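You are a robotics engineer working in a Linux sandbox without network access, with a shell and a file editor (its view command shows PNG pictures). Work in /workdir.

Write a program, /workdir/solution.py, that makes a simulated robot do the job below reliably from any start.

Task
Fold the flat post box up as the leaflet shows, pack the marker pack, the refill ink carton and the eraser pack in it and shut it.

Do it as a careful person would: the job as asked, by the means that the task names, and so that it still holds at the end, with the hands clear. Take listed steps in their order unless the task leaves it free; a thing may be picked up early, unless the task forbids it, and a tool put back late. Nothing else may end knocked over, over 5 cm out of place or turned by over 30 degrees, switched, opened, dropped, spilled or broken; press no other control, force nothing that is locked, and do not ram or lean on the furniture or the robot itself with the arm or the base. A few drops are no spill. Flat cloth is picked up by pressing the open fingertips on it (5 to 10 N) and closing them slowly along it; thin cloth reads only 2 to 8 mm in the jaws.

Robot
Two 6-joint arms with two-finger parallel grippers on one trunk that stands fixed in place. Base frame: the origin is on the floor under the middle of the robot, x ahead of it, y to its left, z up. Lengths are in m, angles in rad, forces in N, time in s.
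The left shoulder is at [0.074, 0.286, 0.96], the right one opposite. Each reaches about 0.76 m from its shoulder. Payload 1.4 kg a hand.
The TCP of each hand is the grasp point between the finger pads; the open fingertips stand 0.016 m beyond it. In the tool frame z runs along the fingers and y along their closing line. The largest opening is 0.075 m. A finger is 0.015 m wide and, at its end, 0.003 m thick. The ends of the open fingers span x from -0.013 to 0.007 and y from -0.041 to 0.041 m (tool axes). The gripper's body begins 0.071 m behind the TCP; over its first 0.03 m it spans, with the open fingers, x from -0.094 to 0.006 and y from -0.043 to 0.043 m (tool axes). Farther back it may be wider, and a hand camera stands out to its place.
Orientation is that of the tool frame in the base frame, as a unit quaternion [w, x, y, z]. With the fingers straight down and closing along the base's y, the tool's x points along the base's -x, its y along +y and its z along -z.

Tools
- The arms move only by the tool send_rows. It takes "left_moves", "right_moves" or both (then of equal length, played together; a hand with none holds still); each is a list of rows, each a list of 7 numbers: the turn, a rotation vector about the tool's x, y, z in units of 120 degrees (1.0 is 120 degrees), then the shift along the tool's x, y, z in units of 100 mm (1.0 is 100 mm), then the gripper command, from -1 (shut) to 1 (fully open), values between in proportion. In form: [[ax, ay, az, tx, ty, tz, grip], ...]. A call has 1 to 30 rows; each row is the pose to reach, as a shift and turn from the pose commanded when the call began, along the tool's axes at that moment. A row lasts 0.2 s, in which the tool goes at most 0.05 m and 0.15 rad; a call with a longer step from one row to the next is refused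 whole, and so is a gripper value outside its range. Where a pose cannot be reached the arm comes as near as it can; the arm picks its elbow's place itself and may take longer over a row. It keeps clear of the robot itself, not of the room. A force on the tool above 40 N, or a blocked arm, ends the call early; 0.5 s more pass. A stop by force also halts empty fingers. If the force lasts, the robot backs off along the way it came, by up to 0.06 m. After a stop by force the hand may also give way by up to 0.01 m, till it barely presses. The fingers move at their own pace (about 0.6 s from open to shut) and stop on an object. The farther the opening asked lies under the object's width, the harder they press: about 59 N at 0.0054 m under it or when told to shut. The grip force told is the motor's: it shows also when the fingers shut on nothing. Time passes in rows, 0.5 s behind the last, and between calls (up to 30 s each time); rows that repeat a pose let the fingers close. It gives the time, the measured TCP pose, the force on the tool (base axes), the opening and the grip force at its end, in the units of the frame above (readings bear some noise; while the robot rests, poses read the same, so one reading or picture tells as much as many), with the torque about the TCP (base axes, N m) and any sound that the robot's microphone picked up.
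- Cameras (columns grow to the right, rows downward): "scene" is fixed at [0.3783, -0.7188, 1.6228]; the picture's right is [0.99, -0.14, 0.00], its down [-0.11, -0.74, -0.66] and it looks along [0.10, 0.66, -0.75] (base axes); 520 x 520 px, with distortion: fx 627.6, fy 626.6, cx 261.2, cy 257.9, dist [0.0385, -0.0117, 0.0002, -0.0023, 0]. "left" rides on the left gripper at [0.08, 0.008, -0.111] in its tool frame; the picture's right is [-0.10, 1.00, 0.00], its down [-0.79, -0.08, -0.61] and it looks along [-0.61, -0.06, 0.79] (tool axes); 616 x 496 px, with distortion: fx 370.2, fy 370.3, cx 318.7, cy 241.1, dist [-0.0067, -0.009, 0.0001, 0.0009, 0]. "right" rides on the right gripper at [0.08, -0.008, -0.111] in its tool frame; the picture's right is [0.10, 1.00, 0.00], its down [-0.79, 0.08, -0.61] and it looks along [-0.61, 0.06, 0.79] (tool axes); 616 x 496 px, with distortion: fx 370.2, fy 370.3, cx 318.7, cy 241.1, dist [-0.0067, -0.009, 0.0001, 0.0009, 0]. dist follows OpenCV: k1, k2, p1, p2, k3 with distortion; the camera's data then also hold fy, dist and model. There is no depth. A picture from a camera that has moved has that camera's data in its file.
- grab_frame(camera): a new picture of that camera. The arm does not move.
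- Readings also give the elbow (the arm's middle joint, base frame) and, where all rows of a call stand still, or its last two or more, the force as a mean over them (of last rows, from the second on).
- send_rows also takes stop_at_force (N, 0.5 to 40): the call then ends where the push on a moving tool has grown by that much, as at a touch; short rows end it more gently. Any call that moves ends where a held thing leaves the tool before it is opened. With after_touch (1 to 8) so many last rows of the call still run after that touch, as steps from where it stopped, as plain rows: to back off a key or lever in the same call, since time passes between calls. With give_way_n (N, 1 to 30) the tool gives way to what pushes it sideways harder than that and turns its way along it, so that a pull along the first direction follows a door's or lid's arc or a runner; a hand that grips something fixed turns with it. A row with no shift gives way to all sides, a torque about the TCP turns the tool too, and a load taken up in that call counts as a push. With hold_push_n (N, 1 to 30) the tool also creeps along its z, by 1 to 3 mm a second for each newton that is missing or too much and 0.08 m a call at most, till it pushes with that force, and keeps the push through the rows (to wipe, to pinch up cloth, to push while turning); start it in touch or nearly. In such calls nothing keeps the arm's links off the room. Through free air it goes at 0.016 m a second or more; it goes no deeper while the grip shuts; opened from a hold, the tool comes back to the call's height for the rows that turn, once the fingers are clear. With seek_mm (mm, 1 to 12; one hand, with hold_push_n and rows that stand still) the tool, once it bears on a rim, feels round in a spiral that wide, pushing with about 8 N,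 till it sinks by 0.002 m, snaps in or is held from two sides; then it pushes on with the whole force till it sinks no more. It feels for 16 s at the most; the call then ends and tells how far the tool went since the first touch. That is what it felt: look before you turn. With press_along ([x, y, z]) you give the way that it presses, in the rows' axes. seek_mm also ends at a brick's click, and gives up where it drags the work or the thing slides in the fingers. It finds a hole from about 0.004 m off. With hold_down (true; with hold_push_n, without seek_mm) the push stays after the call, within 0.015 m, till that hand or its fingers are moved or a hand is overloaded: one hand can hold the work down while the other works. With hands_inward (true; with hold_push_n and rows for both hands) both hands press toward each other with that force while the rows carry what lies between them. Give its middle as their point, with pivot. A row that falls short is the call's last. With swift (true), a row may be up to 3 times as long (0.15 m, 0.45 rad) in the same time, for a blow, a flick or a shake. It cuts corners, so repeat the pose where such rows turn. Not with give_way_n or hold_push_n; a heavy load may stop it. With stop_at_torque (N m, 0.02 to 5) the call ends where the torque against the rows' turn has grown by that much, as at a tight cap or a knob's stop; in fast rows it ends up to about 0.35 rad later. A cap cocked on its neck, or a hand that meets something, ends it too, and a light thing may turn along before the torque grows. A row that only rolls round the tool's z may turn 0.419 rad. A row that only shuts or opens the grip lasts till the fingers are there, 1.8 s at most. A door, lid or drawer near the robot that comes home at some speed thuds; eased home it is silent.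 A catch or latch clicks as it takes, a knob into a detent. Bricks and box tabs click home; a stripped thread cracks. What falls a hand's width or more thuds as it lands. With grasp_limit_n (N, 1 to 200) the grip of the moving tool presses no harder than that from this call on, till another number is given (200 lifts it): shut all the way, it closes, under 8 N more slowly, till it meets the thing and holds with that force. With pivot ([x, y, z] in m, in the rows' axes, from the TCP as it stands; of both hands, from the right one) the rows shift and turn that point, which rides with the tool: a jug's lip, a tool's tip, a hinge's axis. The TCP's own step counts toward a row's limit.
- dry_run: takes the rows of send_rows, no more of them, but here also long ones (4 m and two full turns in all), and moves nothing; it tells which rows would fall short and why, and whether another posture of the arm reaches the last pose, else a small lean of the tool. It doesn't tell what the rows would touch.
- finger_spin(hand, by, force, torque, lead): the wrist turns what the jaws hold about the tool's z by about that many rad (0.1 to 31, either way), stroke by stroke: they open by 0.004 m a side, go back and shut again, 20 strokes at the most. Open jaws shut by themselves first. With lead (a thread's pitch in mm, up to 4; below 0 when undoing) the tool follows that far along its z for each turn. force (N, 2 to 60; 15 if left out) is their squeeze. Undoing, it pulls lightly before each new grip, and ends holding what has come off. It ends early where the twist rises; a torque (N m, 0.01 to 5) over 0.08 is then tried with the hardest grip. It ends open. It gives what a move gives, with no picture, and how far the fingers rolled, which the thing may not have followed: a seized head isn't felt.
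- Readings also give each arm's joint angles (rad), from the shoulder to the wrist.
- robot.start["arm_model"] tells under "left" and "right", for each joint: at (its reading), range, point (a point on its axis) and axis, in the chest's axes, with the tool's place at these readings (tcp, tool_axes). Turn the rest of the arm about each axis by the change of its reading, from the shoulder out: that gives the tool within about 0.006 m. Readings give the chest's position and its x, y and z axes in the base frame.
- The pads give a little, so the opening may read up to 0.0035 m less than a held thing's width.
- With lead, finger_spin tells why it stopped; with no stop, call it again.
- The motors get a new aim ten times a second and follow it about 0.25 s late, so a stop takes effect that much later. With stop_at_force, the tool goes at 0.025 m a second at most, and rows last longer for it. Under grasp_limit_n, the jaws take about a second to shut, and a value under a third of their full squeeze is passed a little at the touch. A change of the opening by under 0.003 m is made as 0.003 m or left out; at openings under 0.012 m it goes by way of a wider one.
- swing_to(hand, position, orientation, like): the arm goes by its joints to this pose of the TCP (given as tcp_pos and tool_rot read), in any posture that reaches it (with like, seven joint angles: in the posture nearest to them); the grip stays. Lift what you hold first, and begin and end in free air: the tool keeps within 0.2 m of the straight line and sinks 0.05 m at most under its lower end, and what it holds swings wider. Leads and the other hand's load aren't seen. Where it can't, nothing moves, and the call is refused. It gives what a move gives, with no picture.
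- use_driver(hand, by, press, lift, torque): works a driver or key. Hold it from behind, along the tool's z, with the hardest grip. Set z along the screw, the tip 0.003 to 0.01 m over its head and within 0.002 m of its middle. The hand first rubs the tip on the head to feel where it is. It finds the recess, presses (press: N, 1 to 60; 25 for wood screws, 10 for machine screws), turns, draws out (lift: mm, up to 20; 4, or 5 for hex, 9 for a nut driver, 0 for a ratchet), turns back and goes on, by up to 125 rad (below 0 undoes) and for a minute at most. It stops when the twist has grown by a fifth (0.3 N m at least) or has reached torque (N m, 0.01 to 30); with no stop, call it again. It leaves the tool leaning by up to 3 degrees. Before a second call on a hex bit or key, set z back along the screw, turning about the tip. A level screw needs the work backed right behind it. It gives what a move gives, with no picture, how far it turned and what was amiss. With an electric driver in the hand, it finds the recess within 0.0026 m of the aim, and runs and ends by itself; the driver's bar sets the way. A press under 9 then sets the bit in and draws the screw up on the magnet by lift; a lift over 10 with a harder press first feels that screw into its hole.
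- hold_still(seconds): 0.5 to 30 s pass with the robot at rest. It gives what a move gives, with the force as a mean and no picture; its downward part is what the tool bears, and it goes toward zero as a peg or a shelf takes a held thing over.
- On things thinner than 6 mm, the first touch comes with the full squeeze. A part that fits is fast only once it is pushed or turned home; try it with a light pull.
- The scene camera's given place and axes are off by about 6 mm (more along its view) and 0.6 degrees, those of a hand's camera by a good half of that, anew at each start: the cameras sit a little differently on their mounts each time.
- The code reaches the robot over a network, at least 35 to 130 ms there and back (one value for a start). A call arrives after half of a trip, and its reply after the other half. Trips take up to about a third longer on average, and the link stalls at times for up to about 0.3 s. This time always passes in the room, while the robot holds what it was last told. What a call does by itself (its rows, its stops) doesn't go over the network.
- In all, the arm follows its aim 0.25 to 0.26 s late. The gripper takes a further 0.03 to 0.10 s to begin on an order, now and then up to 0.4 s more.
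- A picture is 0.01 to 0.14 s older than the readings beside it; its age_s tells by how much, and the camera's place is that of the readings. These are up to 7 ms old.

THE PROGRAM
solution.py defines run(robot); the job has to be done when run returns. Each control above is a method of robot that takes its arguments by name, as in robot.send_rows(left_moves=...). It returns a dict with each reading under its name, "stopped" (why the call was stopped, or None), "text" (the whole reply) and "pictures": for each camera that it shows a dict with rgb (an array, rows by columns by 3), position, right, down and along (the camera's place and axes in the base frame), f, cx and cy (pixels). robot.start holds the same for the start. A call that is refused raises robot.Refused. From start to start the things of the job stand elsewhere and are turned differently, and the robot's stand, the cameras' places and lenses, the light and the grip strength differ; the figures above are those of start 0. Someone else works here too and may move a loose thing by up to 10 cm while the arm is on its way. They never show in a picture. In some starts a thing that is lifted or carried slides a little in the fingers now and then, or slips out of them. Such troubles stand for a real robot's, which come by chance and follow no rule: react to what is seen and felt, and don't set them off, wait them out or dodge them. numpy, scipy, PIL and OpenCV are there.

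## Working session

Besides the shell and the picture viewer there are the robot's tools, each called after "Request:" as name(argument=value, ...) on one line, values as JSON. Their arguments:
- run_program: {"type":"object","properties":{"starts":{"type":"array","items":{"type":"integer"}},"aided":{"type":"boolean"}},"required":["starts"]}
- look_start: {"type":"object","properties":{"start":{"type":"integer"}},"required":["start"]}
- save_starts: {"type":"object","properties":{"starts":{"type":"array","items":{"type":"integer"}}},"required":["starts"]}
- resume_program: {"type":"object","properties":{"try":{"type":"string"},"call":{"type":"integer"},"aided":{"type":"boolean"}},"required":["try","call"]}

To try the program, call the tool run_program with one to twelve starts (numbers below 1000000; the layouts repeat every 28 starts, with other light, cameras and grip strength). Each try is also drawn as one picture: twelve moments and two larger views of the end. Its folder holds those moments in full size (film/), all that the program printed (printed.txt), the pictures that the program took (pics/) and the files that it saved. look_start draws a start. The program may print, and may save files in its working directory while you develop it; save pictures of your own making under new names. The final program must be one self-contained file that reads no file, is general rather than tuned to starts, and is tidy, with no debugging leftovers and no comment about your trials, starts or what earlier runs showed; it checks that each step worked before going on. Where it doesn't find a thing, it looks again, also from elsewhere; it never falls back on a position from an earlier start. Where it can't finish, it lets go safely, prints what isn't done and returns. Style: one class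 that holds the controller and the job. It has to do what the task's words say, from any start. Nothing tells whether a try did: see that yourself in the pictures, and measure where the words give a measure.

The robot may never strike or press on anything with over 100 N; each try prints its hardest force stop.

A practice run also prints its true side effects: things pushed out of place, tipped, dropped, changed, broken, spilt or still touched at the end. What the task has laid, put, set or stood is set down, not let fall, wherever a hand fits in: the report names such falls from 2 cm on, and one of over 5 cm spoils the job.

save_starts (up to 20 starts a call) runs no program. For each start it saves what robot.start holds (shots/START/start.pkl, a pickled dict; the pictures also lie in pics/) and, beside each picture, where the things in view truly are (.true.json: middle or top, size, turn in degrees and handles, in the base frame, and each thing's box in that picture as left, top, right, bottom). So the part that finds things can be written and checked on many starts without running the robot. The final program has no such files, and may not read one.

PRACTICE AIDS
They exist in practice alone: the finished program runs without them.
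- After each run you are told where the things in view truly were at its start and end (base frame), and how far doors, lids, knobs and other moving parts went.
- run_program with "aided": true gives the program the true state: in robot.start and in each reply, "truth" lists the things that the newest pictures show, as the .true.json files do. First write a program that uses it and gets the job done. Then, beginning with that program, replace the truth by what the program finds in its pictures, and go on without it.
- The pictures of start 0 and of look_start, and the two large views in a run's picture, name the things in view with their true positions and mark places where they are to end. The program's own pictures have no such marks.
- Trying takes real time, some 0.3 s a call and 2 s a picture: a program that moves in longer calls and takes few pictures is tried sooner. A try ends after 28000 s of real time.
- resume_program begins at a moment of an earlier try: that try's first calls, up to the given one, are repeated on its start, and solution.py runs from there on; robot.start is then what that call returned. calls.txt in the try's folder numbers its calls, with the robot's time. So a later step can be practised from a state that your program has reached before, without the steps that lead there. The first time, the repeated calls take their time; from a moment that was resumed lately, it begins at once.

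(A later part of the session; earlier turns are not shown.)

```bash
cd /workdir; cat src/a_geometry.py
```

```text
"""Folds a flat post box, packs three goods in it and shuts it.

Lengths are in mm, hinge angles in degrees, joint angles in rad and forces in N. The box frame
has its origin on the table under the middle of the base: u runs toward the lid, v to the left.
"""
import re
from collections import namedtuple
from contextlib import suppress
from itertools import permutations, product, starmap
from operator import itemgetter

import cv2
import numpy as np
from scipy.ndimage import binary_fill_holes, binary_opening, distance_transform_edt
from scipy.optimize import least_squares
from scipy.spatial.transform import Rotation

U, V, UP = np.eye(3)
TABLE = 740.0


# ---------------------------------------------------------------- rigid motions

def unit(v):
    return v / np.linalg.norm(v, axis=-1, keepdims=True)


def dot(a, b):
    return (a * b).sum(-1)


def rot(axis, degrees=1.0):
    return cv2.Rodrigues(np.asarray(axis, float) * np.radians(degrees))[0]


def turn_of(R):
    """Rotation vector in degrees."""
    return np.degrees(Rotation.from_matrix(R[:3, :3]).as_rotvec())


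def pose(R=np.eye(3), p=(0, 0, 0)):
    T = np.eye(4)
    T[:3, :3], T[:3, 3] = R, p
    return T


def inv(T):
    return pose(T[:3, :3].T, -T[:3, :3].T @ T[:3, 3])


def apply(T, points):
    return np.asarray(points, float) @ T[:3, :3].T + T[:3, 3]


def about(point, axis, degrees):
    """Turns round a line; degrees may be an array."""
    angle, X = np.radians(degrees)[..., None, None], np.zeros((4, 4))
    X[:3, :3] = [[0, -axis[2], axis[1]], [axis[2], 0, -axis[0]], [-axis[1], axis[0], 0]]
    X[:3, 3] = -X[:3, :3] @ point
    return np.eye(4) + np.sin(angle) * X + (1 - np.cos(angle)) * (X @ X)


def blend(A, B, share):
    return pose(A[:3, :3] @ rot(turn_of(inv(A) @ B), share), A[:3, 3] + (B - A)[:3, 3] * share)


def on_table(x, y, heading):
    T = about(UP, UP, heading)
    T[..., 0, 3], T[..., 1, 3], T[..., 2, 3] = x, y, TABLE
    return T


def wrap(degrees):
    return (degrees + 180) % 360 - 180


# ---------------------------------------------------------------- the arms

SIDE = {"left": 1, "right": -1}
OTHER = {"left": "right", "right": "left"}
LOWEST = np.array([-2.58, -1.536, 0.035, -1.536, 0.035, -2.059])
HIGHEST = np.array([3.02, 2.059, 3.054, 1.536, 3.107, 2.059])
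PARKED = np.array([-0.85, 0.15, 1.65, 1.2, 1.57, 0.0])
STIFFNESS = np.array([75, 75, 75, 36, 15, 11]) * 1000.0  # N mm / rad
DEAD_BAND = np.array([4.4, 16, 8.5, 10, 10.5, 7.5]) / 1000  # friction, as joint lag
DROOP = np.array([0, 2.5, 1, 0, 0, 0]) / 1000
OPEN = 75.0
TIP = 16.0  # the fingertips lie this far beyond the TCP
TOE, HEEL = 7.0, -6.0  # ends of the flat fingertip along the tool's x
FINGER = np.array([(-31, 0, -19), (HEEL, 0, TIP), (TOE, 0, TIP), (TOE, 2.7, TIP), (TOE, 7.5, -11),
                   (TOE, 21.7, -45)])  # outline as the hand's own camera sees it
FINGER_BALLS = np.array([(0, 0, 2, 14), (-15, 0, -24, 24), (-55, 0, -48, 26), (-8, 0, -52, 24),
                         (-84, 0, -52, 18)], float)
BODY_BALLS = np.array([(-20, 0, -82, 40), (-68, 0, -82, 40), (-44, 0, -122, 33), (-44, 0, -166, 40),
                       (85, 0, -120, 22), (35, 0, -115, 14)], float)
LINK_RADII = np.array([43, 45, 42, 42, 48, 55, 50, 45], float)
PLATFORM = np.array([(-20, 0, 878), (150, 400, 25)], float)  # middle and half size


def solve(hand, T, offsets=0.0):
    """Joint angles for tool poses, their distance from the limits, and points along the links."""
    s, x, z = SIDE[hand], T[..., :3, 0], T[..., :3, 2]
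    base, upper, fore = np.array([60, 300 * s, 960.0]), 264.0, 252.24
    wrist = T[..., :3, 3] - 166.3 * z - 44 * x
    out = unit((wrist - base) * [1, 1, 0])

    def ray(angle):
        return out * np.sin(angle)[..., None] + UP * np.cos(angle)[..., None]

    pitch = np.arctan2(-z[..., 2], dot(z, out))
    far = dot(wrist - base, out) - 20 - 74 * np.cos(pitch)
    high = wrist[..., 2] - base[2] + 74 * np.sin(pitch)
    span = np.hypot(far, high)
    lift = np.arctan2(far, high) - np.arccos(
        np.clip((upper ** 2 + span ** 2 - fore ** 2) / (2 * upper * span), -1, 1))
    bend = np.arccos(np.clip((span ** 2 - upper ** 2 - fore ** 2) / (2 * upper * fore), -1, 1))
    slope = lift + bend + 0.24017 - np.pi / 2
    q = np.stack([-s * np.arctan2(out[..., 1], out[..., 0]), lift, bend + 0.24017, pitch - slope,
                  np.pi / 2 + s * np.arcsin(np.clip(dot(z, np.cross(UP, out)), -1, 1)),
                  -s * np.arctan2(dot(np.cross(x, ray(pitch)), z), -dot(x, ray(pitch)))], -1)
    margin = np.minimum(np.minimum(q - offsets - LOWEST, HIGHEST - q + offsets).min(-1),
                        (upper + fore - 6 - span) / 180)
    elbow, joint = base + 20 * out + upper * ray(lift), wrist - 74 * ray(pitch + np.pi / 2)
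    forearm = [joint + (elbow + 60 * ray(slope) - joint) * f for f in (0, 0.25, 0.5, 0.75)]
    links = [wrist + 60 * ray(pitch), *forearm, *(elbow - share * upper * ray(lift) for share in (0, 0.25, 0.5))]
    return q, margin, np.stack(links, -2)


def forward(hand, q):
    """Tool poses and Jacobians at these joint angles."""
    s, T, lines = SIDE[hand], np.eye(4), []
    places = [(60, 960), (80, 960), (80, 1224), (325, 1284), (399, 1284), (434.3, 1284)]
    angles = np.moveaxis(np.degrees(q) - [0, 0, 90, 0, 90, 0], -1, 0)
    for (x, z), axis, angle in zip(places, (-s * UP, V, V, V, s * UP, -s * U), angles):
        T = T @ about((x, 300 * s, z), axis, angle)
        lines.append([T @ (x, 300 * s, z, 1), T @ (*axis, 0)])
    points, axes = np.moveaxis(lines, 0, -2)[..., :3]
    T = T @ pose(rot(V, 90), (565.3, 300 * s, 1240))
    return T, np.swapaxes(np.concatenate([np.cross(axes, T[..., None, :3, 3] - points), axes], -1), -1, -2)


def led(hand, T, force, offsets):
    """The poses that have to be commanded for the fingertips to exert these forces."""
    q = solve(hand, T)[0] - offsets
    return forward(hand, q + (force[..., None] * forward(hand, q)[1][..., :3, :]).sum(-2) / STIFFNESS)[0]


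def arm_balls(hand, T, opening, offsets=0.0):
    """Joint margin and balls (x, y, z, radius) that cover the fingers, the hand and the arm."""
    _, margin, links = solve(hand, T, offsets)
    local = np.vstack([FINGER_BALLS, FINGER_BALLS, BODY_BALLS])
    jaw = np.repeat([0.5, -0.5, 0], [len(FINGER_BALLS), len(FINGER_BALLS), len(BODY_BALLS)])
    middles = local[:, :3] @ np.swapaxes(T[..., :3, :3], -1, -2) + T[..., None, :3, 3]
    middles = middles + np.multiply.outer(opening, jaw)[..., None] * T[..., None, :3, 1]
    middles = np.concatenate([middles, links], -2)
    radii = np.broadcast_to(np.r_[local[:, 3], LINK_RADII], middles.shape[:-1])
    return margin, np.concatenate([middles, radii[..., None]], -1)


def gap(a, b):
    """Smallest distance between two sets of balls."""
    p, q = a[..., :3], b[..., :3]
    squares = dot(p, p)[..., :, None] + dot(q, q)[..., None, :] - 2 * p @ np.swapaxes(q, -1, -2)
    return (np.sqrt(np.abs(squares)) - a[..., :, None, 3] - b[..., None, :, 3]).min((-1, -2), initial=1000)


def from_base(hand, points):
    """The level way from an arm's base to points."""
    return points[..., :2] - (60, 300 * SIDE[hand])


def bearing(way):
    return np.degrees(np.arctan2(way[1], way[0]))


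def off_body(balls):
    """How far the balls are outside the margin that the robot keeps round its platform."""
    distances = np.linalg.norm(np.maximum(np.abs(balls[..., :3] - PLATFORM[0]) - PLATFORM[1], 0), axis=-1)
    return (distances - balls[..., 3]).min(-1) - 34


def stance(heading=0.0, pitch=0.0, lean=0.0):
    """Tool axes: fingers down and closing across the heading, then pointing ahead by pitch and
    to the left by lean."""
    return rot(UP, heading) @ rot(U, lean) @ rot(V, 180 - pitch)


def aim(R, point, opening, force=(0, 0, 0), at=None, lead=0.0):
    """A waypoint: the middle between the fingertips (or a spot that much nearer to their toes) is
    at the point and exerts the force, there or at another point."""
    T = pose(R, point - R @ [lead, 0, TIP])
    return T, np.r_[opening, force, np.cross((point if at is None else at) - T[:3, 3], force)]


def lowest(R):
    """Where the fingertip is lowest, between heel and toe."""
    return np.clip(-60 * R[2, 0], HEEL / 2, TOE)


def shifted(waypoint, shift=(0, 0, 0), opening=None):
    """The same waypoint moved along, without its force."""
    T, effort = waypoint
    return pose(p=shift) @ T, np.r_[effort[0] if opening is None else opening, np.zeros(6)]


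# ---------------------------------------------------------------- the box

CARD = 2.8


def cut_blank():
    """Name -> parent, point on the hinge, hinge axis and flat outline of each panel."""
    def mirror(points):
        return [(u, -v) for u, v in points[::-1]]

    def strip(parent, u, axis, *half):
        return parent, np.array([u, 0, CARD / 2]), axis, [*half, *mirror(half)]

    panels = {"base": strip(None, 0, V, (61.6, 91.5), (-61.6, 91.5)),
              "front": strip("base", -61.6, V, (-61.6, 92.8), (-109.6, 92.8)),
              "top": strip("front", -109.6, V, (-109.6, 89.2), (-116.5, 89.2)),
              "inner": strip("top", -116.5, V, (-116.5, 89.2), (-163.7, 86.3)),
              "back": strip("base", 61.6, -V, (109.6, 92), (61.6, 92)),
              "lid": strip("back", 109.6, -V, (222.8, 87.5), (109.6, 87.5)),
              "flap": strip("lid", 222.8, -V, (262.8, 71), (222.8, 82.5))}
    side = [(58.2, 91.5), (58.2, 139.8), (-58.3, 139.8), (-58.3, 91.5)]
    front_ear = [(-58.3, 94.6), (-58.3, 138.3), (-99.5, 138.3), (-119.3, 127.5), (-119.3, 94.6)]
    back_ear = [(113.5, 94.6), (113.5, 127.5), (94.5, 138.3), (58.2, 138.3), (58.2, 94.6)]
    wing = [(215.7, 87.5), (201, 127.6), (158, 127.6), (135, 114), (122, 103), (117.3, 95.5),
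            (115.3, 87.5)]
    for which, s in SIDE.items():
        for name, parent, u, v, axis, outline in (
                ("side", "base", 0, 91.5, s * U, side),
                ("front ear", which + " side", -58.3, 91.5, V, front_ear),
                ("back ear", which + " side", 58.2, 91.5, -V, back_ear),
                ("wing", "lid", 175, 86.8, s * U, wing)):
            panels[f"{which} {name}"] = (parent, np.array([u, v * s, CARD / 2]), axis,
                                         outline if s > 0 else mirror(outline))
    return panels


PANELS = cut_blank()
NAMES = list(PANELS)
HINGES = NAMES[1:]
WINGS = [which + " wing" for which in SIDE]


def carries(hinge, panel):
    return panel is not None and (panel == hinge or carries(hinge, PANELS[panel][0]))


CARRIED = np.array([[carries(hinge, panel) for hinge in HINGES] for panel in NAMES])


def sample_edges():
    """Rows of panel number, u, v, outward direction and 'is a cut' along all edges of the blank."""
    def ring(points):
        return list(zip(points, points[1:] + points[:1]))

    edges = []
    for name, (_, _, _, outline) in PANELS.items():
        creases = [PANELS[h][1:3] for h in HINGES if name in (h, PANELS[h][0])]
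        for a, b in ring(outline):
            cut = not any(max(abs(np.cross([*end, 0] - point, axis)[2]) for end in (a, b)) < 1
                          for point, axis in creases)
            if name == "inner" and cut and a[0] == b[0]:
                edges += [(name, (a[0] - tab, v), (a[0] - tab, w), True) for v, w, tab in (
                    (86, 68, 0), (65, 35, 2.7), (32, -32, 0), (-35, -65, 2.7), (-68, -86, 0))]
            else:
                edges.append((name, a, b, cut))
    for v, w in ((32, 68.7), (-68.7, -32)):
        slot = [(-58.3, v), (-58.3, w), (-53.3, w), (-53.3, v)]
        edges += [("base", a, b, True) for a, b in ring(slot)]
    rows = []
    for name, a, b, cut in edges:
        way = np.subtract(b, a)
        count = max(1, int(np.linalg.norm(way) / 4))
        rows += [(NAMES.index(name), *(a + way * f), unit(way)[1], -unit(way)[0], cut)
                 for f in (np.arange(count) + 0.5) / count]
    return np.array(rows)


EDGES = sample_edges()


def panel_poses(angles):
    """Poses of all panels in the box frame."""
    poses = {"base": np.eye(4)}
    for name, angle in zip(HINGES, angles):
        parent, point, axis, _ = PANELS[name]
        poses[name] = poses[parent] @ about(point, axis, angle)
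    return np.array(list(poses.values()))


def visible_cuts(poses, eye):
    """Points on the cut edges that the eye sees, the edges' directions, the outward directions
    and the panel numbers. Once the lid's outside shows, the creases on top of the box count too."""
    eyes, tops = np.array([apply(inv(T), eye) for T in poses]), [NAMES.index("lid"), NAMES.index("top")]
    rows = EDGES[(EDGES[:, 5] > 0) | np.isin(EDGES[:, 0], tops) & (eyes[tops[0], 2] < 0)]
    panel = rows[:, 0].astype(int)
    face = np.where(eyes[panel, 2] > CARD / 2, CARD, 0)
    points = np.einsum("nij,nj->ni", poses[panel, :3], np.c_[rows[:, 1:3], face, np.ones(len(rows))])
    outward = np.einsum("nij,nj->ni", poses[panel, :3, :2], rows[:, 3:5])
    seen = np.ones(len(rows), bool)
    for i, name in enumerate(NAMES):
        local, corners = apply(inv(poses[i]), points), np.array(PANELS[name][3], float)
        normals = unit(np.roll(corners, -1, 0) - corners)[:, ::-1] * [1, -1]
        for z in (0, CARD):
            share = (z - local[:, 2]) / (eyes[i, 2] - local[:, 2] + 1e-9)
            hit = local[:, :2] + share[:, None] * (eyes[i, :2] - local[:, :2])
            inside = (hit @ normals.T - dot(corners, normals)).max(1) < 0.5
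            seen &= ~(inside & (share > 0.004) & (share < 1) & (panel != i))
    along = np.cross(poses[panel, :3, 2], outward)
    return points[seen], along[seen], outward[seen], panel[seen]


# ---------------------------------------------------------------- pictures

def told_pose(picture):
    a, _, b = np.linalg.svd(np.column_stack([picture[k] for k in ("right", "down", "along")]))
    return pose(a @ b, np.array(picture["position"]) * 1000)


def project(picture, camera, points):
    """Pixels of points; far outside the picture for points that the camera can't see."""
    local = apply(inv(camera), points)
    depth = np.maximum(local[..., 2], 1)
    x, y = local[..., 0] / depth + 100 * (depth < 20), local[..., 1] / depth
    k1, k2, p1, p2, _ = picture["dist"]
    r2 = np.minimum(x * x + y * y, 2)
    gain = 1 + k1 * r2 + k2 * r2 * r2 + 2 * np.clip(p1 * y + p2 * x, -0.1, 0.1)
    return np.stack([(x * gain + p2 * r2) * picture["f"] + picture["cx"],
                     (y * gain + p1 * r2) * picture["fy"] + picture["cy"]], -1)


def sample(image, pixels):
    """Values of an image at a grid of pixels; zero outside."""
    return cv2.remap(image, np.clip(pixels, -9, 9999).astype("f4"), None, cv2.INTER_LINEAR)


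def edge_normals(picture, camera, points, along):
    pixels = project(picture, camera, points)
    return pixels, unit(project(picture, camera, points + along) - pixels + 1e-9)[:, ::-1] * [1, -1]


def edge_strength(inside, outside):
    """How much two sets of features (see BoxPacker.features) look like the rim of a card face."""
    step = np.linalg.norm(inside[..., :3] - outside[..., :3], axis=-1)
    weight = np.minimum(inside[..., 4], outside[..., 4])
    return step * weight * (1 - 0.5 * outside[..., 3] * (outside[..., 0] > inside[..., 0]))
```

```bash
cd /workdir; cat src/a_hunt.py src/a_paths.py
```

```text
# ---------------------------------------------------------------- the table seen from above

MAP_CORNER, MAP_SIZE, CELL = np.array([0, -680]), (240, 370), 4.0
MAP = np.dstack([*(np.indices(MAP_SIZE).T * CELL + MAP_CORNER).T, np.full(MAP_SIZE, TABLE)])
TRAY = (260, 200, 9)
GOODS = {"marker pack": (142, 42, 18), "refill ink carton": (72, 26, 22), "eraser pack": (66, 34, 17)}
CORNERS = np.array(list(product((-0.5, 0.5), (-0.5, 0.5), (0, 1))))
FACES = [(0, 1, 3, 2), (4, 6, 7, 5), (0, 4, 5, 1), (2, 3, 7, 6), (0, 2, 6, 4), (1, 5, 7, 3)]
HUES = dict(zip(GOODS, ((228, 16), (356, 14), (138, 28))))


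def rectangle(length, width, *_):
    return np.array([(1, 1), (-1, 1), (-1, -1), (1, -1)]) * (length, width) / 2


def stamp(outlines, place, corner=MAP_CORNER, size=MAP_SIZE):
    """The cells that these outlines cover at that place."""
    cells = np.zeros(size, "u1")
    for outline in outlines:
        points = apply(on_table(*place), np.pad(outline, ((0, 0), (0, 1))))[:, :2]
        cv2.fillPoly(cells, [np.rint((points - corner)[:, ::-1] / CELL * 16).astype("i4")], 1, shift=4)
    return cells


def best_place(evidence, outlines, headings):
    """Where a flat shape stands out most from what is round it."""
    found = []
    for heading in headings:
        shape = stamp(outlines, (0, 0, heading), -80 * CELL, (161, 161))
        ring = cv2.dilate(shape, np.ones((9, 9), "u1")) - shape
        score = cv2.filter2D(evidence.astype("f4"), -1, shape / shape.sum() - ring / ring.sum(), borderType=cv2.BORDER_CONSTANT)
        found.append((score.max(), *MAP[np.unravel_index(score.argmax(), MAP_SIZE)][:2], heading))
    return np.array(max(found)[1:])


def distance_from(cells):
    return distance_transform_edt(~cells) * CELL if cells.any() else np.full(MAP_SIZE, 500.0)


def painted(rgb, name):
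    """The pixels that have the colour of one of the goods."""
    hue, purity, value = cv2.split(cv2.cvtColor(rgb.astype("f4"), cv2.COLOR_RGB2HSV))
    middle, reach = HUES[name]
    return (np.abs(wrap(hue - middle)) < reach) & (purity * value > 12 + np.minimum(0.35 * value, 30))


def coverage(evidence, corners):
    """The sum of the evidence within the silhouettes of cuboids, and their areas (Green's theorem)."""
    starts = corners[:, FACES]
    sides = np.roll(starts, -1, 2) - starts
    pixels = starts[..., None, :] + sides[..., None, :] * (np.arange(0.5, 20) / 20)[:, None]
    inside = np.minimum(pixels - (0.5, 0), (evidence.shape[1] - 1, np.inf)).reshape(len(corners), -1, 2)
    sums = sample(np.cumsum(evidence, 1, "f4"), inside).reshape(pixels.shape[:-1])
    total, area = ((values.mean(-1) * sides[..., 1]).sum(-1) for values in (sums, pixels[..., 0]))
    return (total * (area > 0)).sum(1), np.maximum(area, 0).sum(1)



# ---------------------------------------------------------------- strokes of the hands
# Each function gives named lists of waypoints in the box frame for tool axes R.

# One way to do a step; holds are the ways in which the other hand may keep the blank still meanwhile,
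# and sequels those in which it may finish the step while the first hand stays where its strokes end.
Way = namedtuple("Way", "name hand strokes keys cost holds sequels")
Hold = namedtuple("Hold", "point R force opening shut", defaults=(0, 0))
HOVER = 55.0
LAST = {"front": "inner", "back": "flap"}  # the panels that end these two chains
PRISE = 9.0  # the push that lifts a flat edge
DWELL = 15  # rows for which a crease is kept bent, so that it springs back less
COUNTER = 0.3  # share of a push that the holding hand leans against
PACE = {"rock": 5, "prise": 5, "enter": 4, "hold": 9, "bend": 8, "roll": 8, "stand": 8, "press": 4, "release": 16}  # mm a row
AJAR = 85, 55, 57  # back wall, lid and flap when the tucking begins
GRIP_HEIGHT, GRIP_FORCE = 6.0, 14.0  # of the fingertips on the goods
SLOTS = dict(zip(GOODS, (((14, 0), (25, 0)), ((-21, 39), (-23, 39)), ((-22, -44), (-23, -33)))))  # on the way down, at rest
PRESSING = [stance(heading, pitch, lean) for heading in range(0, 360, 30)
            for pitch, lean in ((0, 0), (30, 0), (0, 30), (0, -30), (25, 30), (25, -30), (40, 0))]


def press_holds(points, force):
    return [Hold((*point[:2], CARD), R, force, 0) for point in points for R in PRESSING]


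def grip_holds(points, force, heading=0):
    return [Hold(point, stance(heading + flip, pitch), force, 36)
            for point in points for flip in (0, 180) for pitch in (-25, 0, 20, 40)]


FRONT_GRIPS = grip_holds([(-58, v, 28) for v in (-55, 0, 55)], 8, 90)
SIDE_GRIPS = grip_holds([(u, 92 * s, 25) for u in (-15, 15) for s in SIDE.values()], 18)
RIM_PRESSES = [Hold((-55.5, v, 53), rot(V, -42) @ stance(heading, pitch), 15, 8, 8)  # clear of the closing lid
               for v in (-40, 0, 40) for heading in (90, -90) for pitch in (0, 15, 30)]
BASE_PRESSES = [hold for hold in press_holds([(20, v) for v in (-30, 0, 30)], 21)  # clear of the upright lid
                if ((BODY_BALLS[:, :3] - TIP * UP) @ hold.R[0] + BODY_BALLS[:, 3]).max() < 50]


def clear_of_roll(hold):
    """Whether a holding hand stays out of the sweep of the front wall's inner half."""
    balls = np.vstack([FINGER_BALLS, BODY_BALLS])
    u, v, z = ((balls[:, :3] - TIP * UP) @ hold.R.T + hold.point).T
    return (np.maximum(np.abs(v) - 89, np.hypot(u + 58, z - 50) - 48) > balls[:, 3]).all()


# A side that is held upright stops the front wall; one that leans out lets it pass.
ROLL_GRIPS = list(filter(clear_of_roll, grip_holds([(u, 92 * s, 25) for u in (15, 23) for s in SIDE.values()], 16)))


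def key_poses(strokes):
    """A few of the poses that the strokes pass through, with the forces and the openings there."""
    path = sum(strokes.values(), [])
    keys = [shifted(path[0], UP * HOVER)]
    for T, effort in path:
        if all(np.abs(T - key)[:3].max(0) @ [40, 40, 40, 1] + 3 * np.abs(effort - other)[1:4].max() > 22 for key, other in keys):
            keys.append((T, effort))
    poses, efforts = map(np.array, zip(*keys))
    return poses, efforts[:, 1:4], efforts[:, 0]


def hinge_line(name, along):
    """A point on the hinge of a flat panel, the hinge's axis, the way out and how far the edge is."""
    _, point, axis, _ = PANELS[name]
    out, outline = np.cross(UP, axis), PANELS[LAST.get(name, name)][3]
    return point + along * np.abs(axis), axis, out, dot(outline - point[:2], out[:2]).max()


def holding(point, R, force, opening, shut):
    """Takes a standing wall between the fingers, or sets their tips on the card, and presses down."""
    def at(height, opening, force=0):
        return aim(R, point + height * UP, opening, -UP * force, lead=lowest(R))

    return {"hold": [at(3, opening), at(3, shut)] + [at(0, shut)] * (3 if opening > shut else 1) + [at(0, shut, force)],
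            "release": [at(0, shut), at(2, opening), at(4, opening), at(6, opening), shifted(at(6, opening), -60 * R[:, 2])]}


def swinging(which, end, R):
    """Sweeps an ear between the fingers, pinches it and turns it round its corner, nearly up to its side."""
    away, inward = (-U if end == "front" else U), -SIDE[which] * V

    def turned(angle, opening, height=31, far=46, aside=0):
        Q = rot(np.cross(away, inward), angle)
        return aim(Q @ R, 58.3 * away - 91.5 * inward + Q @ (away * far - inward * aside) + height * UP, opening, lead=lowest(R))

    return {"grip": [turned(26, OPEN, far=11, aside=6), turned(26, 44, far=32), turned(26, 16), turned(26, 0), turned(26, 0)],
            "swing": [turned(angle, 0) for angle in np.linspace(26, 163, 12)] + [turned(163, 0)] * (DWELL if end == "back" else 1),
            "release": [turned(angle, 0) for angle in np.linspace(163, 90, 5)]
            + [turned(90, 24), turned(90, 24), turned(90, 24, 75)]}


def folded(name, **angles):
    """Pose of a panel when the hinges have these angles."""
    return panel_poses([angles.get(hinge, 0) for hinge in HINGES])[NAMES.index(name)]


def with_finger(R, side, point, opening, force=(0, 0, 0)):
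    """A waypoint with the tip of the finger that lies toward that side at the point."""
    across = R[:, 1] * np.sign(R[:, 1] @ side)
    return aim(R, point - across * opening / 2, opening, force, np.asarray(point), lowest(R))


def prising(name, along, R):
    """A finger's heel slides along the table against the edge of a flat panel. As the finger rocks
    onto its toe it takes the edge up; then it swivels under it and rises till the crease gives."""
    hinge, axis, out, length = hinge_line(name, along)

    def at(inside, height, push, down, pitch=0, swivel=8, lean=11):
        Q = rot(UP, swivel * np.sign(np.cross(R[:, 0], out)[2])) @ rot(axis, -lean) @ R @ rot(V, -pitch)
        heel = hinge * [1, 1, 0] + out * (length - inside) + UP * (height + max(0, (HEEL - TOE) * Q[2, 0]))
        return aim(Q, heel - 22 * Q[:, 1] * np.sign(Q[:, 1] @ out), 44, -push * out - down * UP, heel, HEEL)

    rises = [at(3 + 0.7 * height ** 2 / length, height, np.interp(height, (15, 35, 100), (20, 13, 6)),
                np.interp(height, (0, 15), (6, -130 / length)), 26, -10, 24) for height in length * np.array([0, 0.15, 0.4, 0.7])]
    return {"push": [at(-7, 5, 0, 0), at(-7, 0, 0, 3), at(0, 0, 9, 4), at(0, 0, 20, 7)],
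            "rock": [at(0, 0, 20, 7), at(0, 0, 20, 6.5, 26)], "prise": rises}


def bending(name, along, R, now):
    """A finger's pad lifts the edge of a side, gets behind it and bends it so far over that it
    springs back to upright."""
    hinge, axis, out, length = hinge_line(name, along)

    def at(angle, force=(0, 0, 0), drop=0.0, outside=0.0):
        point = hinge + rot(axis, angle) @ (out * length - UP * CARD / 2) - drop * rot(axis, max(angle, 80)) @ out
        return with_finger(rot(axis, -np.interp(angle, (20, 90), (22, 0))) @ R, out, point + out * outside,
                           np.interp(angle, (30, 90), (44, 34)), force)

    def behind(angle, force=5.0):
        way = rot(axis, angle) @ (UP - out * np.interp(angle, (30, 90), (1.2, 0.15)))
        return at(angle, way * force, np.interp(angle, (95, 130), (15, 12)))

    return {"enter": [at(now, drop=-5, outside=14), at(now, drop=15, outside=14), at(now, drop=15)],
            "bend": [behind(angle) for angle in (32, 50, 70, 90, 110, 128, 145, 158) if angle > now + 4],
            "dwell": [behind(158)] * DWELL,
            "release": [behind(133, 2.5), behind(108, 1), at(78, drop=10, outside=4), shifted(at(78, outside=4), 40 * UP)]}


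def rolling(along, R, front, now):
    """The back of one finger pushes the upper half of the front wall over, then straight down, as a wall
    that is pushed in swings the ears into its way. The other finger backs the wall, and the jaws
    squeeze both halves together."""
    def behind(front, over, opening, force=0, ahead=0):
        point = apply(chained("inner", front, 0.6 * over, 0.4 * over), (-144 if force else -140, along, 0))
        return with_finger(R, U, point + ahead * U, opening, rot(V, front + 0.85 * over) @ UP * force)

    def backing(u, z, opening, force):
        return with_finger(rot(V, -33) @ R, -U, (u, along, z), opening, force * U)

    if now > 75:
        bend = [backing(-112, 26, OPEN, 0), backing(-85, 30, OPEN, 2), backing(-63, 37, OPEN, 7), backing(-63, 37, 36, 7)]
        roll = [behind(90, 118, 36, 9)]
    else:
        bend = [behind(front, now, 60, ahead=-30), behind(front, now, 60, ahead=-8), behind(70, now + 8, 60)]
        bend += [behind(90, over, 66, 7, ahead) for over, ahead in ((20, 5), (45, 4), (68, 2), (90, 0))
                 if now + 10 <= over <= max(now + 35, 68)]
        roll = [behind(90, 95, 66, 9), behind(90, 118, 56, 9)]
    return {"bend": bend, "roll": roll + [behind(90, 135, 32, 9)],
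            "squeeze": [aim(R, np.array([u, along, 16]), opening, -force * UP, lead=lowest(R))
                        for u, opening, force in ((-50, 28, 7), (-54, 18, 5), (-58, 0, 2), (-58, 0, 2), (-58, 0, 2))]}


def pinched(name, along, R, first, second, angle, force=(0, 0, 0), opening=0):
    """A waypoint with the last panel of a chain between the fingers."""
    hinge, _, out, _ = hinge_line(name, along)
    T = chained(name, first, second, angle)
    tilt = Rotation.align_vectors([T[:3, 2]], [-out])[0].as_matrix()
    return aim(tilt @ R, apply(T, hinge + 24 * out), opening, force, lead=lowest(R))


def pinching(name, along, R, first, second, now):
    """Brings one finger under the last panel of a chain, and pinches it."""
    hinge, _, out, length = hinge_line(name, along)
    slope = now + (first + second) * ("wing" not in name)
    angle = now - slope + np.interp(slope, (0, 70, 125), (42, 70, 125))
    shut = [pinched(name, along, R, first, second, angle, opening=opening) for opening in (14, 0, 0)]

    def under(far):
        u, v, z = apply(chained(name, first, second, now), hinge + far * out - 13 * UP)
        return with_finger(shut[0][0][:3, :3], out, (u, v, max(z, 0)), 44, -3 * UP * (z < 0))

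    return [under(length + 20), under(length - 6)] + shut


def withdrawing(rest):
    return [rest] + [shifted(rest, -far * rest[0][:3, 2], 36) for far in (0, 4, 60)]


def erecting(along, R, *now):
    """Pulls the front wall upright by its inner half."""
    def held(front, over, force=0):
        return pinched("inner", along, R, front, over / 2, over / 2, rot(V, front) @ (UP - 0.6 * U) * force)

    return {"grip": pinching("inner", along, R, *now), "bend": [held(25, 30, 5), held(60, 15, 5), held(88, 6, 6)],
            "release": withdrawing(held(50, 25))}


def lifting(along, R, *now):
    """Pulls the lid up taut by its flap, which bends the crease of the back wall, then turns the flap in."""
    def held(back, lid, flap, pull=0, press=0):
        return pinched("flap", along, R, back, lid, flap, rot(-V, back + lid) @ U * pull - press * UP)

    return {"grip": pinching("flap", along, R, *now),
            "raise": [held(18, 30, 0, 2), held(22, 50, 0, 5), held(58, 17, 0, 8), held(58, 17, 0, 8)],
            "turn": [held(40, 20, 0), held(10, 12, 60, press=3), held(0, 0, 112, press=5), held(0, 0, 112, press=5)],
            "release": withdrawing(held(5, 7, 60))}


def pulling(name, along, R, back, lid, now):
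    """Pinches a wing of the raised lid and turns it up while it lays the lid down. Then
    one fingertip stands on the lid, and the other closes on the panel and presses it nearly flat."""
    hinge, axis, out, _ = hinge_line(name, along)

    def standing(angle, force, height=0, lever=32):
        span, rise = 58 - lever * np.cos(np.radians(183 - angle)), 32 * np.sin(np.radians(183 - angle)) - 2.2
        return with_finger(rot(axis, np.degrees(np.arctan2(rise, span))) @ R, -out, hinge - 58 * out + UP * (CARD / 2 + height),
                           np.hypot(span, rise), -force * UP - 3.5 * out * (height < 10))

    return {"grip": pinching(name, along, R, back, lid, now),
            "pull": [pinched(name, along, R, back * share, lid * share, max(angle, now), -force * UP)
                     for share, angle, force in ((0.7, 65, 3), (0.35, 85, 5), (0, 112, 5))],
            "bend": [standing(75, 1, 7)],
            "stand": [standing(75, 5), standing(75, 20)],
            "press": [standing(angle, 20) for angle in (100, 120, 135, 150, 170)] + [standing(178, 20, lever=40)] * 3,
            "release": [standing(140, 14), standing(80, 4), standing(80, 0, 65)]}


def shutting(along, R, back, lid):
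    """The shut fingers lift the lid by its front corner, then push low on it, so that the back wall
    stands up before the lid comes down. Later one stands on the table and the other is a fence for the box."""
    def at(back, lid, far, force=0.0, drag=0.3, shift=(0, 0, 0)):
        Q, (u, v, z) = rot(V, 36) @ R, apply(folded("lid", back=back, lid=lid), (109.6 + far, along, 0)) + shift
        return aim(Q, np.array([u, v, max(z, 2)]), 0, rot(-V, back + lid) @ (UP + U * drag) * force, lead=lowest(Q))

    def behind(u, z, opening=OPEN, force=0, tilt=18):
        return with_finger(rot(V, tilt) @ R, U, (u, along, z), opening, -force * (UP + 0.2 * U))

    if back + lid < 65:
        strokes = {"enter": [at(back, lid, 113, shift=(40, 0, 10)), at(back, lid, 113, shift=(26, 0, -16)),
                             at(back, lid, 113, 1, -0.5, (-4, 0, -16))],
                   "raise": [at(max(back, 35), max(lid, 25), 85, 2), at(65, max(lid, 22), 38, 3)]}
    else:
        strokes = {"enter": [at(back, lid, 30, shift=(45, 0, 20)), at(back, lid, 22, shift=(14, 0, 0))],
                   "raise": [at(80, lid, 22, 4)]}
    return {**strokes, "bend": [at(90, max(lid, 28), 36, 6), at(90, max(lid, 45), 38, 7)],
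            "slide": [at(90, max(lid, 45), 46, 4), at(87, max(lid, 50), 54, 3, -0.3)],
            "leave": [behind(55, 100, 0, tilt=36), behind(166, 48)],
            "fence": [behind(166, 12), behind(138, 7), behind(138, 0), behind(138, 0, force=18)]}


def tucking(along, R):
    """The front fingertip turns the flap in till it lies against its pad, and takes it down behind the
    front wall, while the rear one keeps the lid from rising. The pad leaves outward, as it would pull
    the flap up again, and the rear finger takes the lid down and presses it home."""
    def front(point, tilt, inward=0.0, down=0.0, opening=55):
        return with_finger(rot(V, -tilt) @ R, -U, point + along * V, opening, np.array([inward, 0, -down]))

    def rear(z, down=0.0):
        return with_finger(R, U, (-28, along, z), 66, -down * UP)

    return {"touch": [front(flap_spot(*AJAR) + 16 * UP, 18), front(flap_spot(*AJAR) + (1, 0, -4), 18, 0.5, 1.5)],
            "catch": [front(flap_spot(85, 61, 66), 18, 0.5, 3)],
            "bend": [front((-52, 0, 87), 9, 3, 4), front((-42, 0, 82), 1, 5, 5), front((-38, 0, 77), -1, 5.5, 5),
                     front((-41, 0, 66), 6, 5.5, 5), front((-44, 0, 51), 15, 5, 6)],
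            "hop": [front((-48, 0, 56), 7, 2, 5, 58), front((-62, 0, 59), -1, 0, 5, 70), front((-74, 0, 58), -4, 0, 6, 74),
                    front((-80, 0, 66), 0, opening=74), rear(72)],
            "press": [rear(50, 5), rear(50, 9)], "release": [rear(z) for z in (52, 58, 120)]}


def pressing(along, R):
    """The fingertips lie across the top of the doubled front wall and press on it, harder and harder."""
    def at(height, force=0):
        return aim(R, np.array([-56.5, along, 52 + height]), 5, force * (0.15 * U - UP), lead=lowest(R))

    return {"land": [at(12), at(0, 4)], "press": [at(0, force) for force in (12, 16, 21)]}


def chained(name, first, second, angle):
    """Pose of a panel that hangs on two others, for the angles of the three hinges."""
    parent = PANELS[name][0]
    return folded(name, **{PANELS[parent][0]: first, parent: second, name: angle})


def way_of(name, hand, strokes, cost=0.0, holds=(), sequels=()):
    return Way(name, hand, strokes, key_poses(strokes), cost, holds, sequels)


def picking(name, R):
    """Takes one of the goods across its width, in its own frame."""
    def at(z, opening):
        return aim(R, (GRIP_HEIGHT + z + abs(R[2, 1]) * wide / 2.5) * UP, opening)

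    wide, pitch = GOODS[name][1] + 22, -np.degrees(R[2, 0])
    lookout = np.array([np.sign(R[0, 0]) * (25 + 2.4 * pitch), -90 * R[1, 2], 80])
    return {"view": [aim(R @ rot(V, min(pitch, 28)), lookout, OPEN)],
            "reach": [at(42, OPEN), at(26, wide), at(0, wide)], "grip": [at(0, 0)] * 3 + [at(25, 0)],
            "lift": [shifted(at(95, 0), R[:, 2] * (-100, -100, 0))]}


def drawing(name, distance):
    """Draws one of the goods nearer with the fingertips on its top; the frame's x points away from the arm."""
    def at(x, z, force=0):
        return aim(R, np.array([x, 0, GOODS[name][2] + z]), 8, -force * (UP + 0.4 * U), lead=TOE)

    R = stance(0, np.interp(distance, (640, 700), (40, 53)))
    return [at(-8, 45), at(-8, 0), at(-8, 0, 8), at(-65, 0, 8), at(-65, 0), at(-65, 60)]


def placing(name, R):
    """Lowers one of the goods clear of the walls, shifts it to its place and sets it down."""
    def at(place, z, opening=0, force=0):
        return aim(R, np.array([*place, CARD + GRIP_HEIGHT + z]), opening, -force * UP)

    (entry, rest), loose = SLOTS[name], GOODS[name][1] + 7
    return {"lower": [at(entry, 55), at(entry, 5), at(rest, 2), at(rest, 0, 0, 2)],
            "release": [at(rest, 0, loose)] * 3 + [at(rest, 22, loose), at(entry, 60, loose), at((0, 0), 95, OPEN)]}


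def firmness(hand, points):
    """A stretched arm presses less firmly; this counts like room."""
    return np.interp(np.linalg.norm(from_base(hand, points), axis=-1), (590, 625, 640, 740), (50, 16, 8, 0))


def thrust(hand, points, forces):
    """An arm can't push hard straight away from its shoulder and keep its fingertips down; this counts like room."""
    outward = dot(np.asarray(forces)[..., :2], unit(from_base(hand, points)))
    return np.interp(outward, (11, 15, 17, 20), (50, 16, 8, 4))


def flap_spot(back, lid, flap):
    """The place on the flap's outside by which it is tucked in."""
    return apply(chained("flap", back, lid, flap), (246, 0, 0))
```

```bash
cd /workdir; cat src/b_control.py
```

```text
# Parts of the estimated state. Each arm has six joint offsets, a shift of its base (2), a shift
# of its tool (3) and the sag of its wrist; the scene camera has a shift and a turn.
PLACE, FOLDS = slice(0, 3), slice(3, 17)
ERRORS = {"scene": slice(17, 23), "left": slice(23, 35), "right": slice(35, 47)}
# Places to which the box may be moved, as steps in x, y and heading from where it lies.
STEP, MOST_STEPS = np.array([25, 25, 12]), np.array([12, 16, 16])
ARMS_APART = np.array([-3, 8])  # least gap between the arms as they are and as they are commanded
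# How far a detour takes the first joint, the middle ones and the last toward their parked angles.
DETOURS = [(0, 0, 0), (0, 1, 0), (0.4, 0, 0), (0.3, 0.5, 0), (0.5, 0.5, 1), (1, 0, 0)]
VERTICAL = np.array([0, 0, 1, 0, 0, 0])
MATCH = 0.4  # the box counts as seen if this share of its edges is found
ARM_DOUBT = [0.7, 1, 1, 3, 3, 3, 7, 5, 1.5, 1.5, 1.5, 1]


class BoxPacker:
    """The controller and the job."""

    def __init__(self, robot):
        self.robot, self.reading = robot, robot.start
        self.state = np.zeros(47)
        self.state[[ERRORS[hand].stop - 1 for hand in SIDE]] = 1.8
        self.doubt = np.diag(np.r_[[8, 8, 2], [0.3] * 14, [7] * 3, [0.7] * 3, ARM_DOUBT * 2] ** 2)
        self.sent, self.joints, self.effort, self.lag, self.extra, self.settled = ({} for _ in range(6))
        for hand in SIDE:
            self.effort[hand] = np.r_[OPEN, np.zeros(6)]
            self.rebase(hand)
            self.settled[hand] = 4
        self.mount = {h: inv(self.sent[h]) @ told_pose(robot.start["pictures"][h]) for h in SIDE}
        self.mount_error = {hand: np.zeros(3) for hand in SIDE}
        self.mount_shifts = {hand: [] for hand in SIDE}
        self.ground = np.full((*MAP_SIZE, 3), 500.0)
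        self.tray, self.goods, self.packed, self.picture, self.guesses = None, {}, set(), None, ()
        self.helper, self.hold, self.load, self.clicks = None, None, (), 0

    # ------------------------------------------------------------ what is known

    @property
    def box(self):
        return on_table(*self.state[PLACE])

    def angle(self, hinge):
        return self.state[FOLDS][HINGES.index(hinge)]

    def panel(self, name):
        return panel_poses(self.state[FOLDS])[NAMES.index(name)]

    def forget(self, index, value, spread):
        self.doubt[index], self.doubt[:, index] = 0, 0
        self.state[index], self.doubt[index, index] = value, spread ** 2

    def expect(self, hinge, angle=None, spread=15.0):
        """Notes what an action should have done to a hinge."""
        self.forget(FOLDS.start + HINGES.index(hinge), self.angle(hinge) if angle is None else angle,
                    spread)

    def expect_folds(self, spread, **angles):
        """An angle may come with a spread of its own."""
        for hinge, angle in angles.items():
            self.expect(hinge, *np.r_[angle, spread][:2])

    def expect_place(self, spread=8.0, place=None):
        """Notes that the box may have moved."""
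        for i, value in enumerate(self.state[PLACE].copy() if place is None else place):
            self.forget(i, value, spread if i < 2 else spread / 2.5)

    def read_joints(self, hand):
        return np.delete(self.reading[hand + "_joint angles"], 2)

    def opening(self, hand):
        return self.reading[hand + "_gripper_width"] * 1000

    def joint_error(self, hand, q, errors):
        T, J = forward(hand, q)
        weight = np.r_[-UP, np.cross(T[:3, :3] @ [-30, 0, -110], -UP)] @ J / 400
        return np.radians(errors[:6] + errors[11] * weight * [0, 0, 0, 1, 1, 0])

    def true_pose(self, hand, q, errors=None):
        """Where the tool really is when the motors read q."""
        errors = self.state[ERRORS[hand]] if errors is None else errors
        T = forward(hand, q + self.joint_error(hand, q, errors))[0]
        return pose(p=(*errors[6:8], 0)) @ T @ pose(p=errors[8:11])

    def motor_angles(self, hand, T):
        errors = self.state[ERRORS[hand]]
        q = solve(hand, pose(p=(*-errors[6:8], 0)) @ T @ pose(p=-errors[8:11]))[0]
        return q - self.joint_error(hand, q, errors)

    def tool(self, hand):
        """Measured pose of the tool in the box frame."""
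        return inv(self.box) @ self.true_pose(hand, self.read_joints(hand))

    # ------------------------------------------------------------ moving

    def rebase(self, hand):
        """The robot has taken the pose at which it stopped for its command."""
        self.joints[hand], self.lag[hand], self.extra[hand] = self.read_joints(hand), np.zeros(6), np.zeros(6)
        self.sent[hand], self.settled[hand] = forward(hand, self.joints[hand])[0], 0
        self.effort[hand] = np.r_[self.effort[hand][0], np.zeros(6)]

    def settle(self, hand):
        """Learns from where a free arm has come to rest what its command and its friction are."""
        q, lead = self.read_joints(hand), self.lag[hand] * DEAD_BAND - DROOP
        self.settled[hand] = 1 if np.abs(q - self.joints[hand]).max() > 0.05 else self.settled[hand] + 1
        self.sent[hand] = blend(self.sent[hand], forward(hand, q + lead)[0], 1 / min(self.settled[hand], 4))
        self.lag[hand] = np.clip((solve(hand, self.sent[hand])[0] + DROOP - q) / DEAD_BAND, -1, 1)
        self.joints[hand], self.extra[hand] = q, np.zeros(6)

    def send(self, steps):
        """One call of rows, from lists of (commanded pose, joint angles, effort)."""
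        rows = {}
        for hand, todo in steps.items():
            changes = [(inv(self.sent[hand]) @ T, effort[0]) for T, _, effort in todo]
            rows[hand + "_moves"] = [np.r_[turn_of(T) / 120, T[:3, 3] / 100, np.clip(2 * opening / OPEN - 1, -1, 1)].tolist()
                                     for T, opening in changes]
        try:
            self.reading = self.robot.send_rows(**rows)
        except self.robot.Refused as refusal:
            self.log("REFUSED", str(refusal)[:150])
            for hand in steps:
                self.joints[hand] = self.read_joints(hand)
            return False
        self.clicks += str(self.reading.get("heard")).count("click")
        short = re.search(r"out of reach\D*(\d+)", self.reading["text"])
        for hand, todo in steps.items():
            if self.reading["stopped"] and not short:
                self.rebase(hand)
            elif not short or int(short[1]) > 1:
                self.sent[hand], self.joints[hand], self.effort[hand] = todo[int(short[1]) - 2 if short else -1]
        return not (short or self.reading["stopped"])

    def limit_grip(self, hand, force=200):
        row = [0] * 6 + [min(2 * self.effort[hand][0] / OPEN - 1, 1)]
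        self.reading = self.robot.send_rows(**{hand + "_moves": [row]}, grasp_limit_n=force)

    def play(self, tracks):
        """Sends lists of (joint angles, effort), leading the soft joints by what friction and the
        wanted force take. Returns whether the robot got through them."""
        steps, origins = {hand: [] for hand in tracks}, []
        for i in range(min(map(len, tracks.values()))):
            goals, parts = {}, 1
            for hand, track in tracks.items():
                q, effort = track[i]
                self.lag[hand] = np.clip(self.lag[hand] + (q - self.joints[hand]) / 0.004, -1, 1)
                lead = self.lag[hand] * DEAD_BAND - DROOP + effort[1:] @ forward(hand, q)[1] / STIFFNESS
                lead += self.extra[hand] * min(np.linalg.norm(effort[1:4]) / 3.5, 1)
                self.joints[hand], self.effort[hand] = q, effort
                before = steps[hand][-1][0] if steps[hand] else self.sent[hand]
                goals[hand] = before, forward(hand, np.clip(q + lead, LOWEST, HIGHEST))[0]
                change = inv(before) @ goals[hand][1]
                parts = max(parts, np.linalg.norm(change[:3, 3]) / 48, np.linalg.norm(turn_of(change)) / 8.3)
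            origins += [i] * int(np.ceil(parts))
            for hand, (before, goal) in goals.items():
                steps[hand] += [(blend(before, goal, f), self.joints[hand], self.effort[hand])
                                for f in np.linspace(0, 1, int(np.ceil(parts)) + 1)[1:]]
        for i in range(0, len(origins), 30):
            if not self.send({hand: todo[i:i + 30] for hand, todo in steps.items()}):
                # A panel that gives way between the fingers ends the call too; that is no reason to stop.
                row = re.search(r"row (\d+).*left the tool", self.reading["text"])
                return bool(row) and self.play({hand: track[origins[i + int(row[1]) - 1]:] for hand, track in tracks.items()})
        return True

    def move(self, paths, step=12.0, frame=None):
        """Takes hands through waypoints in straight lines; the frame is the box's unless given."""
        frame = self.box if frame is None else frame
        now = {hand: (self.true_pose(hand, self.joints[hand]), self.effort[hand]) for hand in paths}
        tracks = {hand: [] for hand in paths}
        for i in range(max(map(len, paths.values()))):
            goals, parts = {}, 1
            for hand, path in paths.items():
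                T, effort = path[min(i, len(path) - 1)]
                goals[hand] = frame @ T, np.r_[effort[0], (effort[1:].reshape(2, 3) @ frame[:3, :3].T).ravel()]
                change, more = inv(now[hand][0]) @ goals[hand][0], goals[hand][1] - now[hand][1]
                parts = max(parts, np.linalg.norm(change[:3, 3]) / step, np.linalg.norm(more[1:4]) * 3 / step,
                            np.linalg.norm(turn_of(change)) / min(6, step / 2), abs(more[0]) / 20)
            for hand, (T, effort) in goals.items():
                start, before = now[hand]
                tracks[hand] += [(self.motor_angles(hand, blend(start, T, f)), before + (effort - before) * f)
                                 for f in np.linspace(0, 1, int(np.ceil(parts)) + 1)[1:]]
            now = goals
        return self.play(tracks)

    def insist(self, hand, times=1, most=75.0, axes=1):
        """Leads an arm that pushes and is held back by as much more as it lacks on these axes, up to a limit."""
        q = self.joints[hand]
        J = forward(hand, q)[1]
        for _ in range(times):
            lack = axes * (J @ (q - self.read_joints(hand)))
            if np.linalg.norm(lack[:3]) < 3:
                break
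            extra = self.extra[hand] + np.linalg.solve(J, lack)
            self.extra[hand] = extra * min(1, most / np.linalg.norm(J[:3] @ extra))
            if not self.play({hand: [(q, self.effort[hand])]}):
                return False
        return True

    def room(self, points):
        """Distances from the table's front edge, from anything on the table, and from tall things."""
        cell = np.clip((points[..., :2] - MAP_CORNER) / CELL + 0.5, 0, np.array(MAP_SIZE) - 1).astype(int)
        return np.moveaxis(self.ground[cell[..., 0], cell[..., 1]], -1, 0)

    def clearance(self, balls):
        """Distance from the table and what stands about."""
        radius, height = balls[..., 3], balls[..., 2] - TABLE
        _, low, tall = self.room(balls)
        table = height + np.where(np.arange(radius.shape[-1]) < 2 * len(FINGER_BALLS), 100, 10)
        return (np.min([table, tall + height / 5, np.hypot(low, np.maximum(height - 25, 0))], 0) - radius).min(-1)

    def box_balls(self, box):
        rows = EDGES[::4]
        poses = box @ panel_poses(self.state[FOLDS])[rows[:, 0].astype(int)]
        return np.einsum("nij,nj->ni", poses, np.c_[rows[:, 1:3], np.ones((len(rows), 2))])

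    def raised(self, hand, T, height):
        """The pose at that height, pointing outward as far as the wrist needs it."""
        axis = np.cross(unit(np.r_[from_base(hand, T[:, 3]), 0]), UP)
        poses = np.array([pose(rot(axis, tilt) @ T[:3, :3], (*T[:2, 3], height)) for tilt in range(0, 70, 10)])
        return poses[np.argmax(np.minimum(solve(hand, poses)[1], min(0.15, solve(hand, T)[1])))]

    def route(self, hand, goal, opening):
        """Poses that lead to the goal, and by how much they come nearer to things than they should."""
        start, other = self.true_pose(hand, self.joints[hand]), OTHER[hand]
        shift = np.r_[self.state[ERRORS[hand]][6:8], 0, 0]
        other_arm = np.vstack([arm_balls(other, self.true_pose(other, self.joints[other]), self.effort[other][0])[1],
                               arm_balls(other, self.sent[other], self.effort[other][0])[1] + shift + (0, 0, 0, 8)])
        box, best = self.box_balls(self.box), (None, np.inf)
        for detour, height in product(DETOURS, (0, 90, 140, 200, 270)):
            ends = [start, goal]
            if height:
                ends = [self.raised(hand, T, max(T[2, 3], TABLE + height)) for T in ends]
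            stops = [solve(hand, T)[0] for T in ends]
            if any(detour):
                stops[1:1] = [q + (PARKED - q) * np.repeat(detour, (1, 4, 1)) for q in stops]
            poses = [blend(start, ends[0], f) for f in np.linspace(0, 1, int(ends[0][2, 3] - start[2, 3] + 69) // 35)]
            for a, b in zip(stops, stops[1:]):
                poses += [forward(hand, q)[0] for q in np.linspace(a, b, int(np.abs(b - a).max() / 0.1) + 2)[1:]]
            poses += [blend(ends[1], goal, f) for f in np.linspace(0, 1, int(ends[1][2, 3] - goal[2, 3]) // 35 + 2)[1:]]
            margin, balls = arm_balls(hand, np.array(poses), opening)
            room = np.array([self.clearance(balls), off_body(balls - shift), gap(balls, other_arm) - 10, gap(balls, box),
                             margin * 300 + 15])
            lack = (np.minimum(room[:, [0, -1]].min(1), 15)[:, None] - room).max()
            if lack < best[1]:
                best = poses, lack
            if lack < 1:
                break
        return best

    def travel(self, hand, waypoint, frame=None):
        """Goes to a waypoint through free air. Returns whether the hand got there."""
        goal, opening = (self.box if frame is None else frame) @ waypoint[0], waypoint[1][0]
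        before = self.effort[hand][0]
        poses, lack = self.route(hand, goal, max(opening, before))
        if lack > 5 and not self.hold and frame is not None and self.route(OTHER[hand], forward(OTHER[hand], PARKED)[0], OPEN)[1] < 5:
            self.park(OTHER[hand])
            poses, lack = self.route(hand, goal, max(opening, before))
        if lack > 15:
            self.log("NO WAY", hand, round(lack))
            return False
        poses[-1:] = [blend(poses[-2], goal, f) for f in (0.55, 0.85, 1)]
        arrived = self.play({hand: [(self.motor_angles(hand, T), np.r_[opening if i else before, np.zeros(6)])
                                    for i, T in enumerate(poses[1:])]})
        self.settle(hand)
        return arrived

    def park(self, hand):
        if np.abs(self.joints[hand] - PARKED).max() > 0.15:
            self.travel(hand, (forward(hand, PARKED)[0], [OPEN]), np.eye(4))

    def set_jaws(self, hand, *openings):
        self.play({hand: [(self.joints[hand], np.r_[opening, self.effort[hand][1:]]) for opening in np.repeat(openings, 2)]})
```

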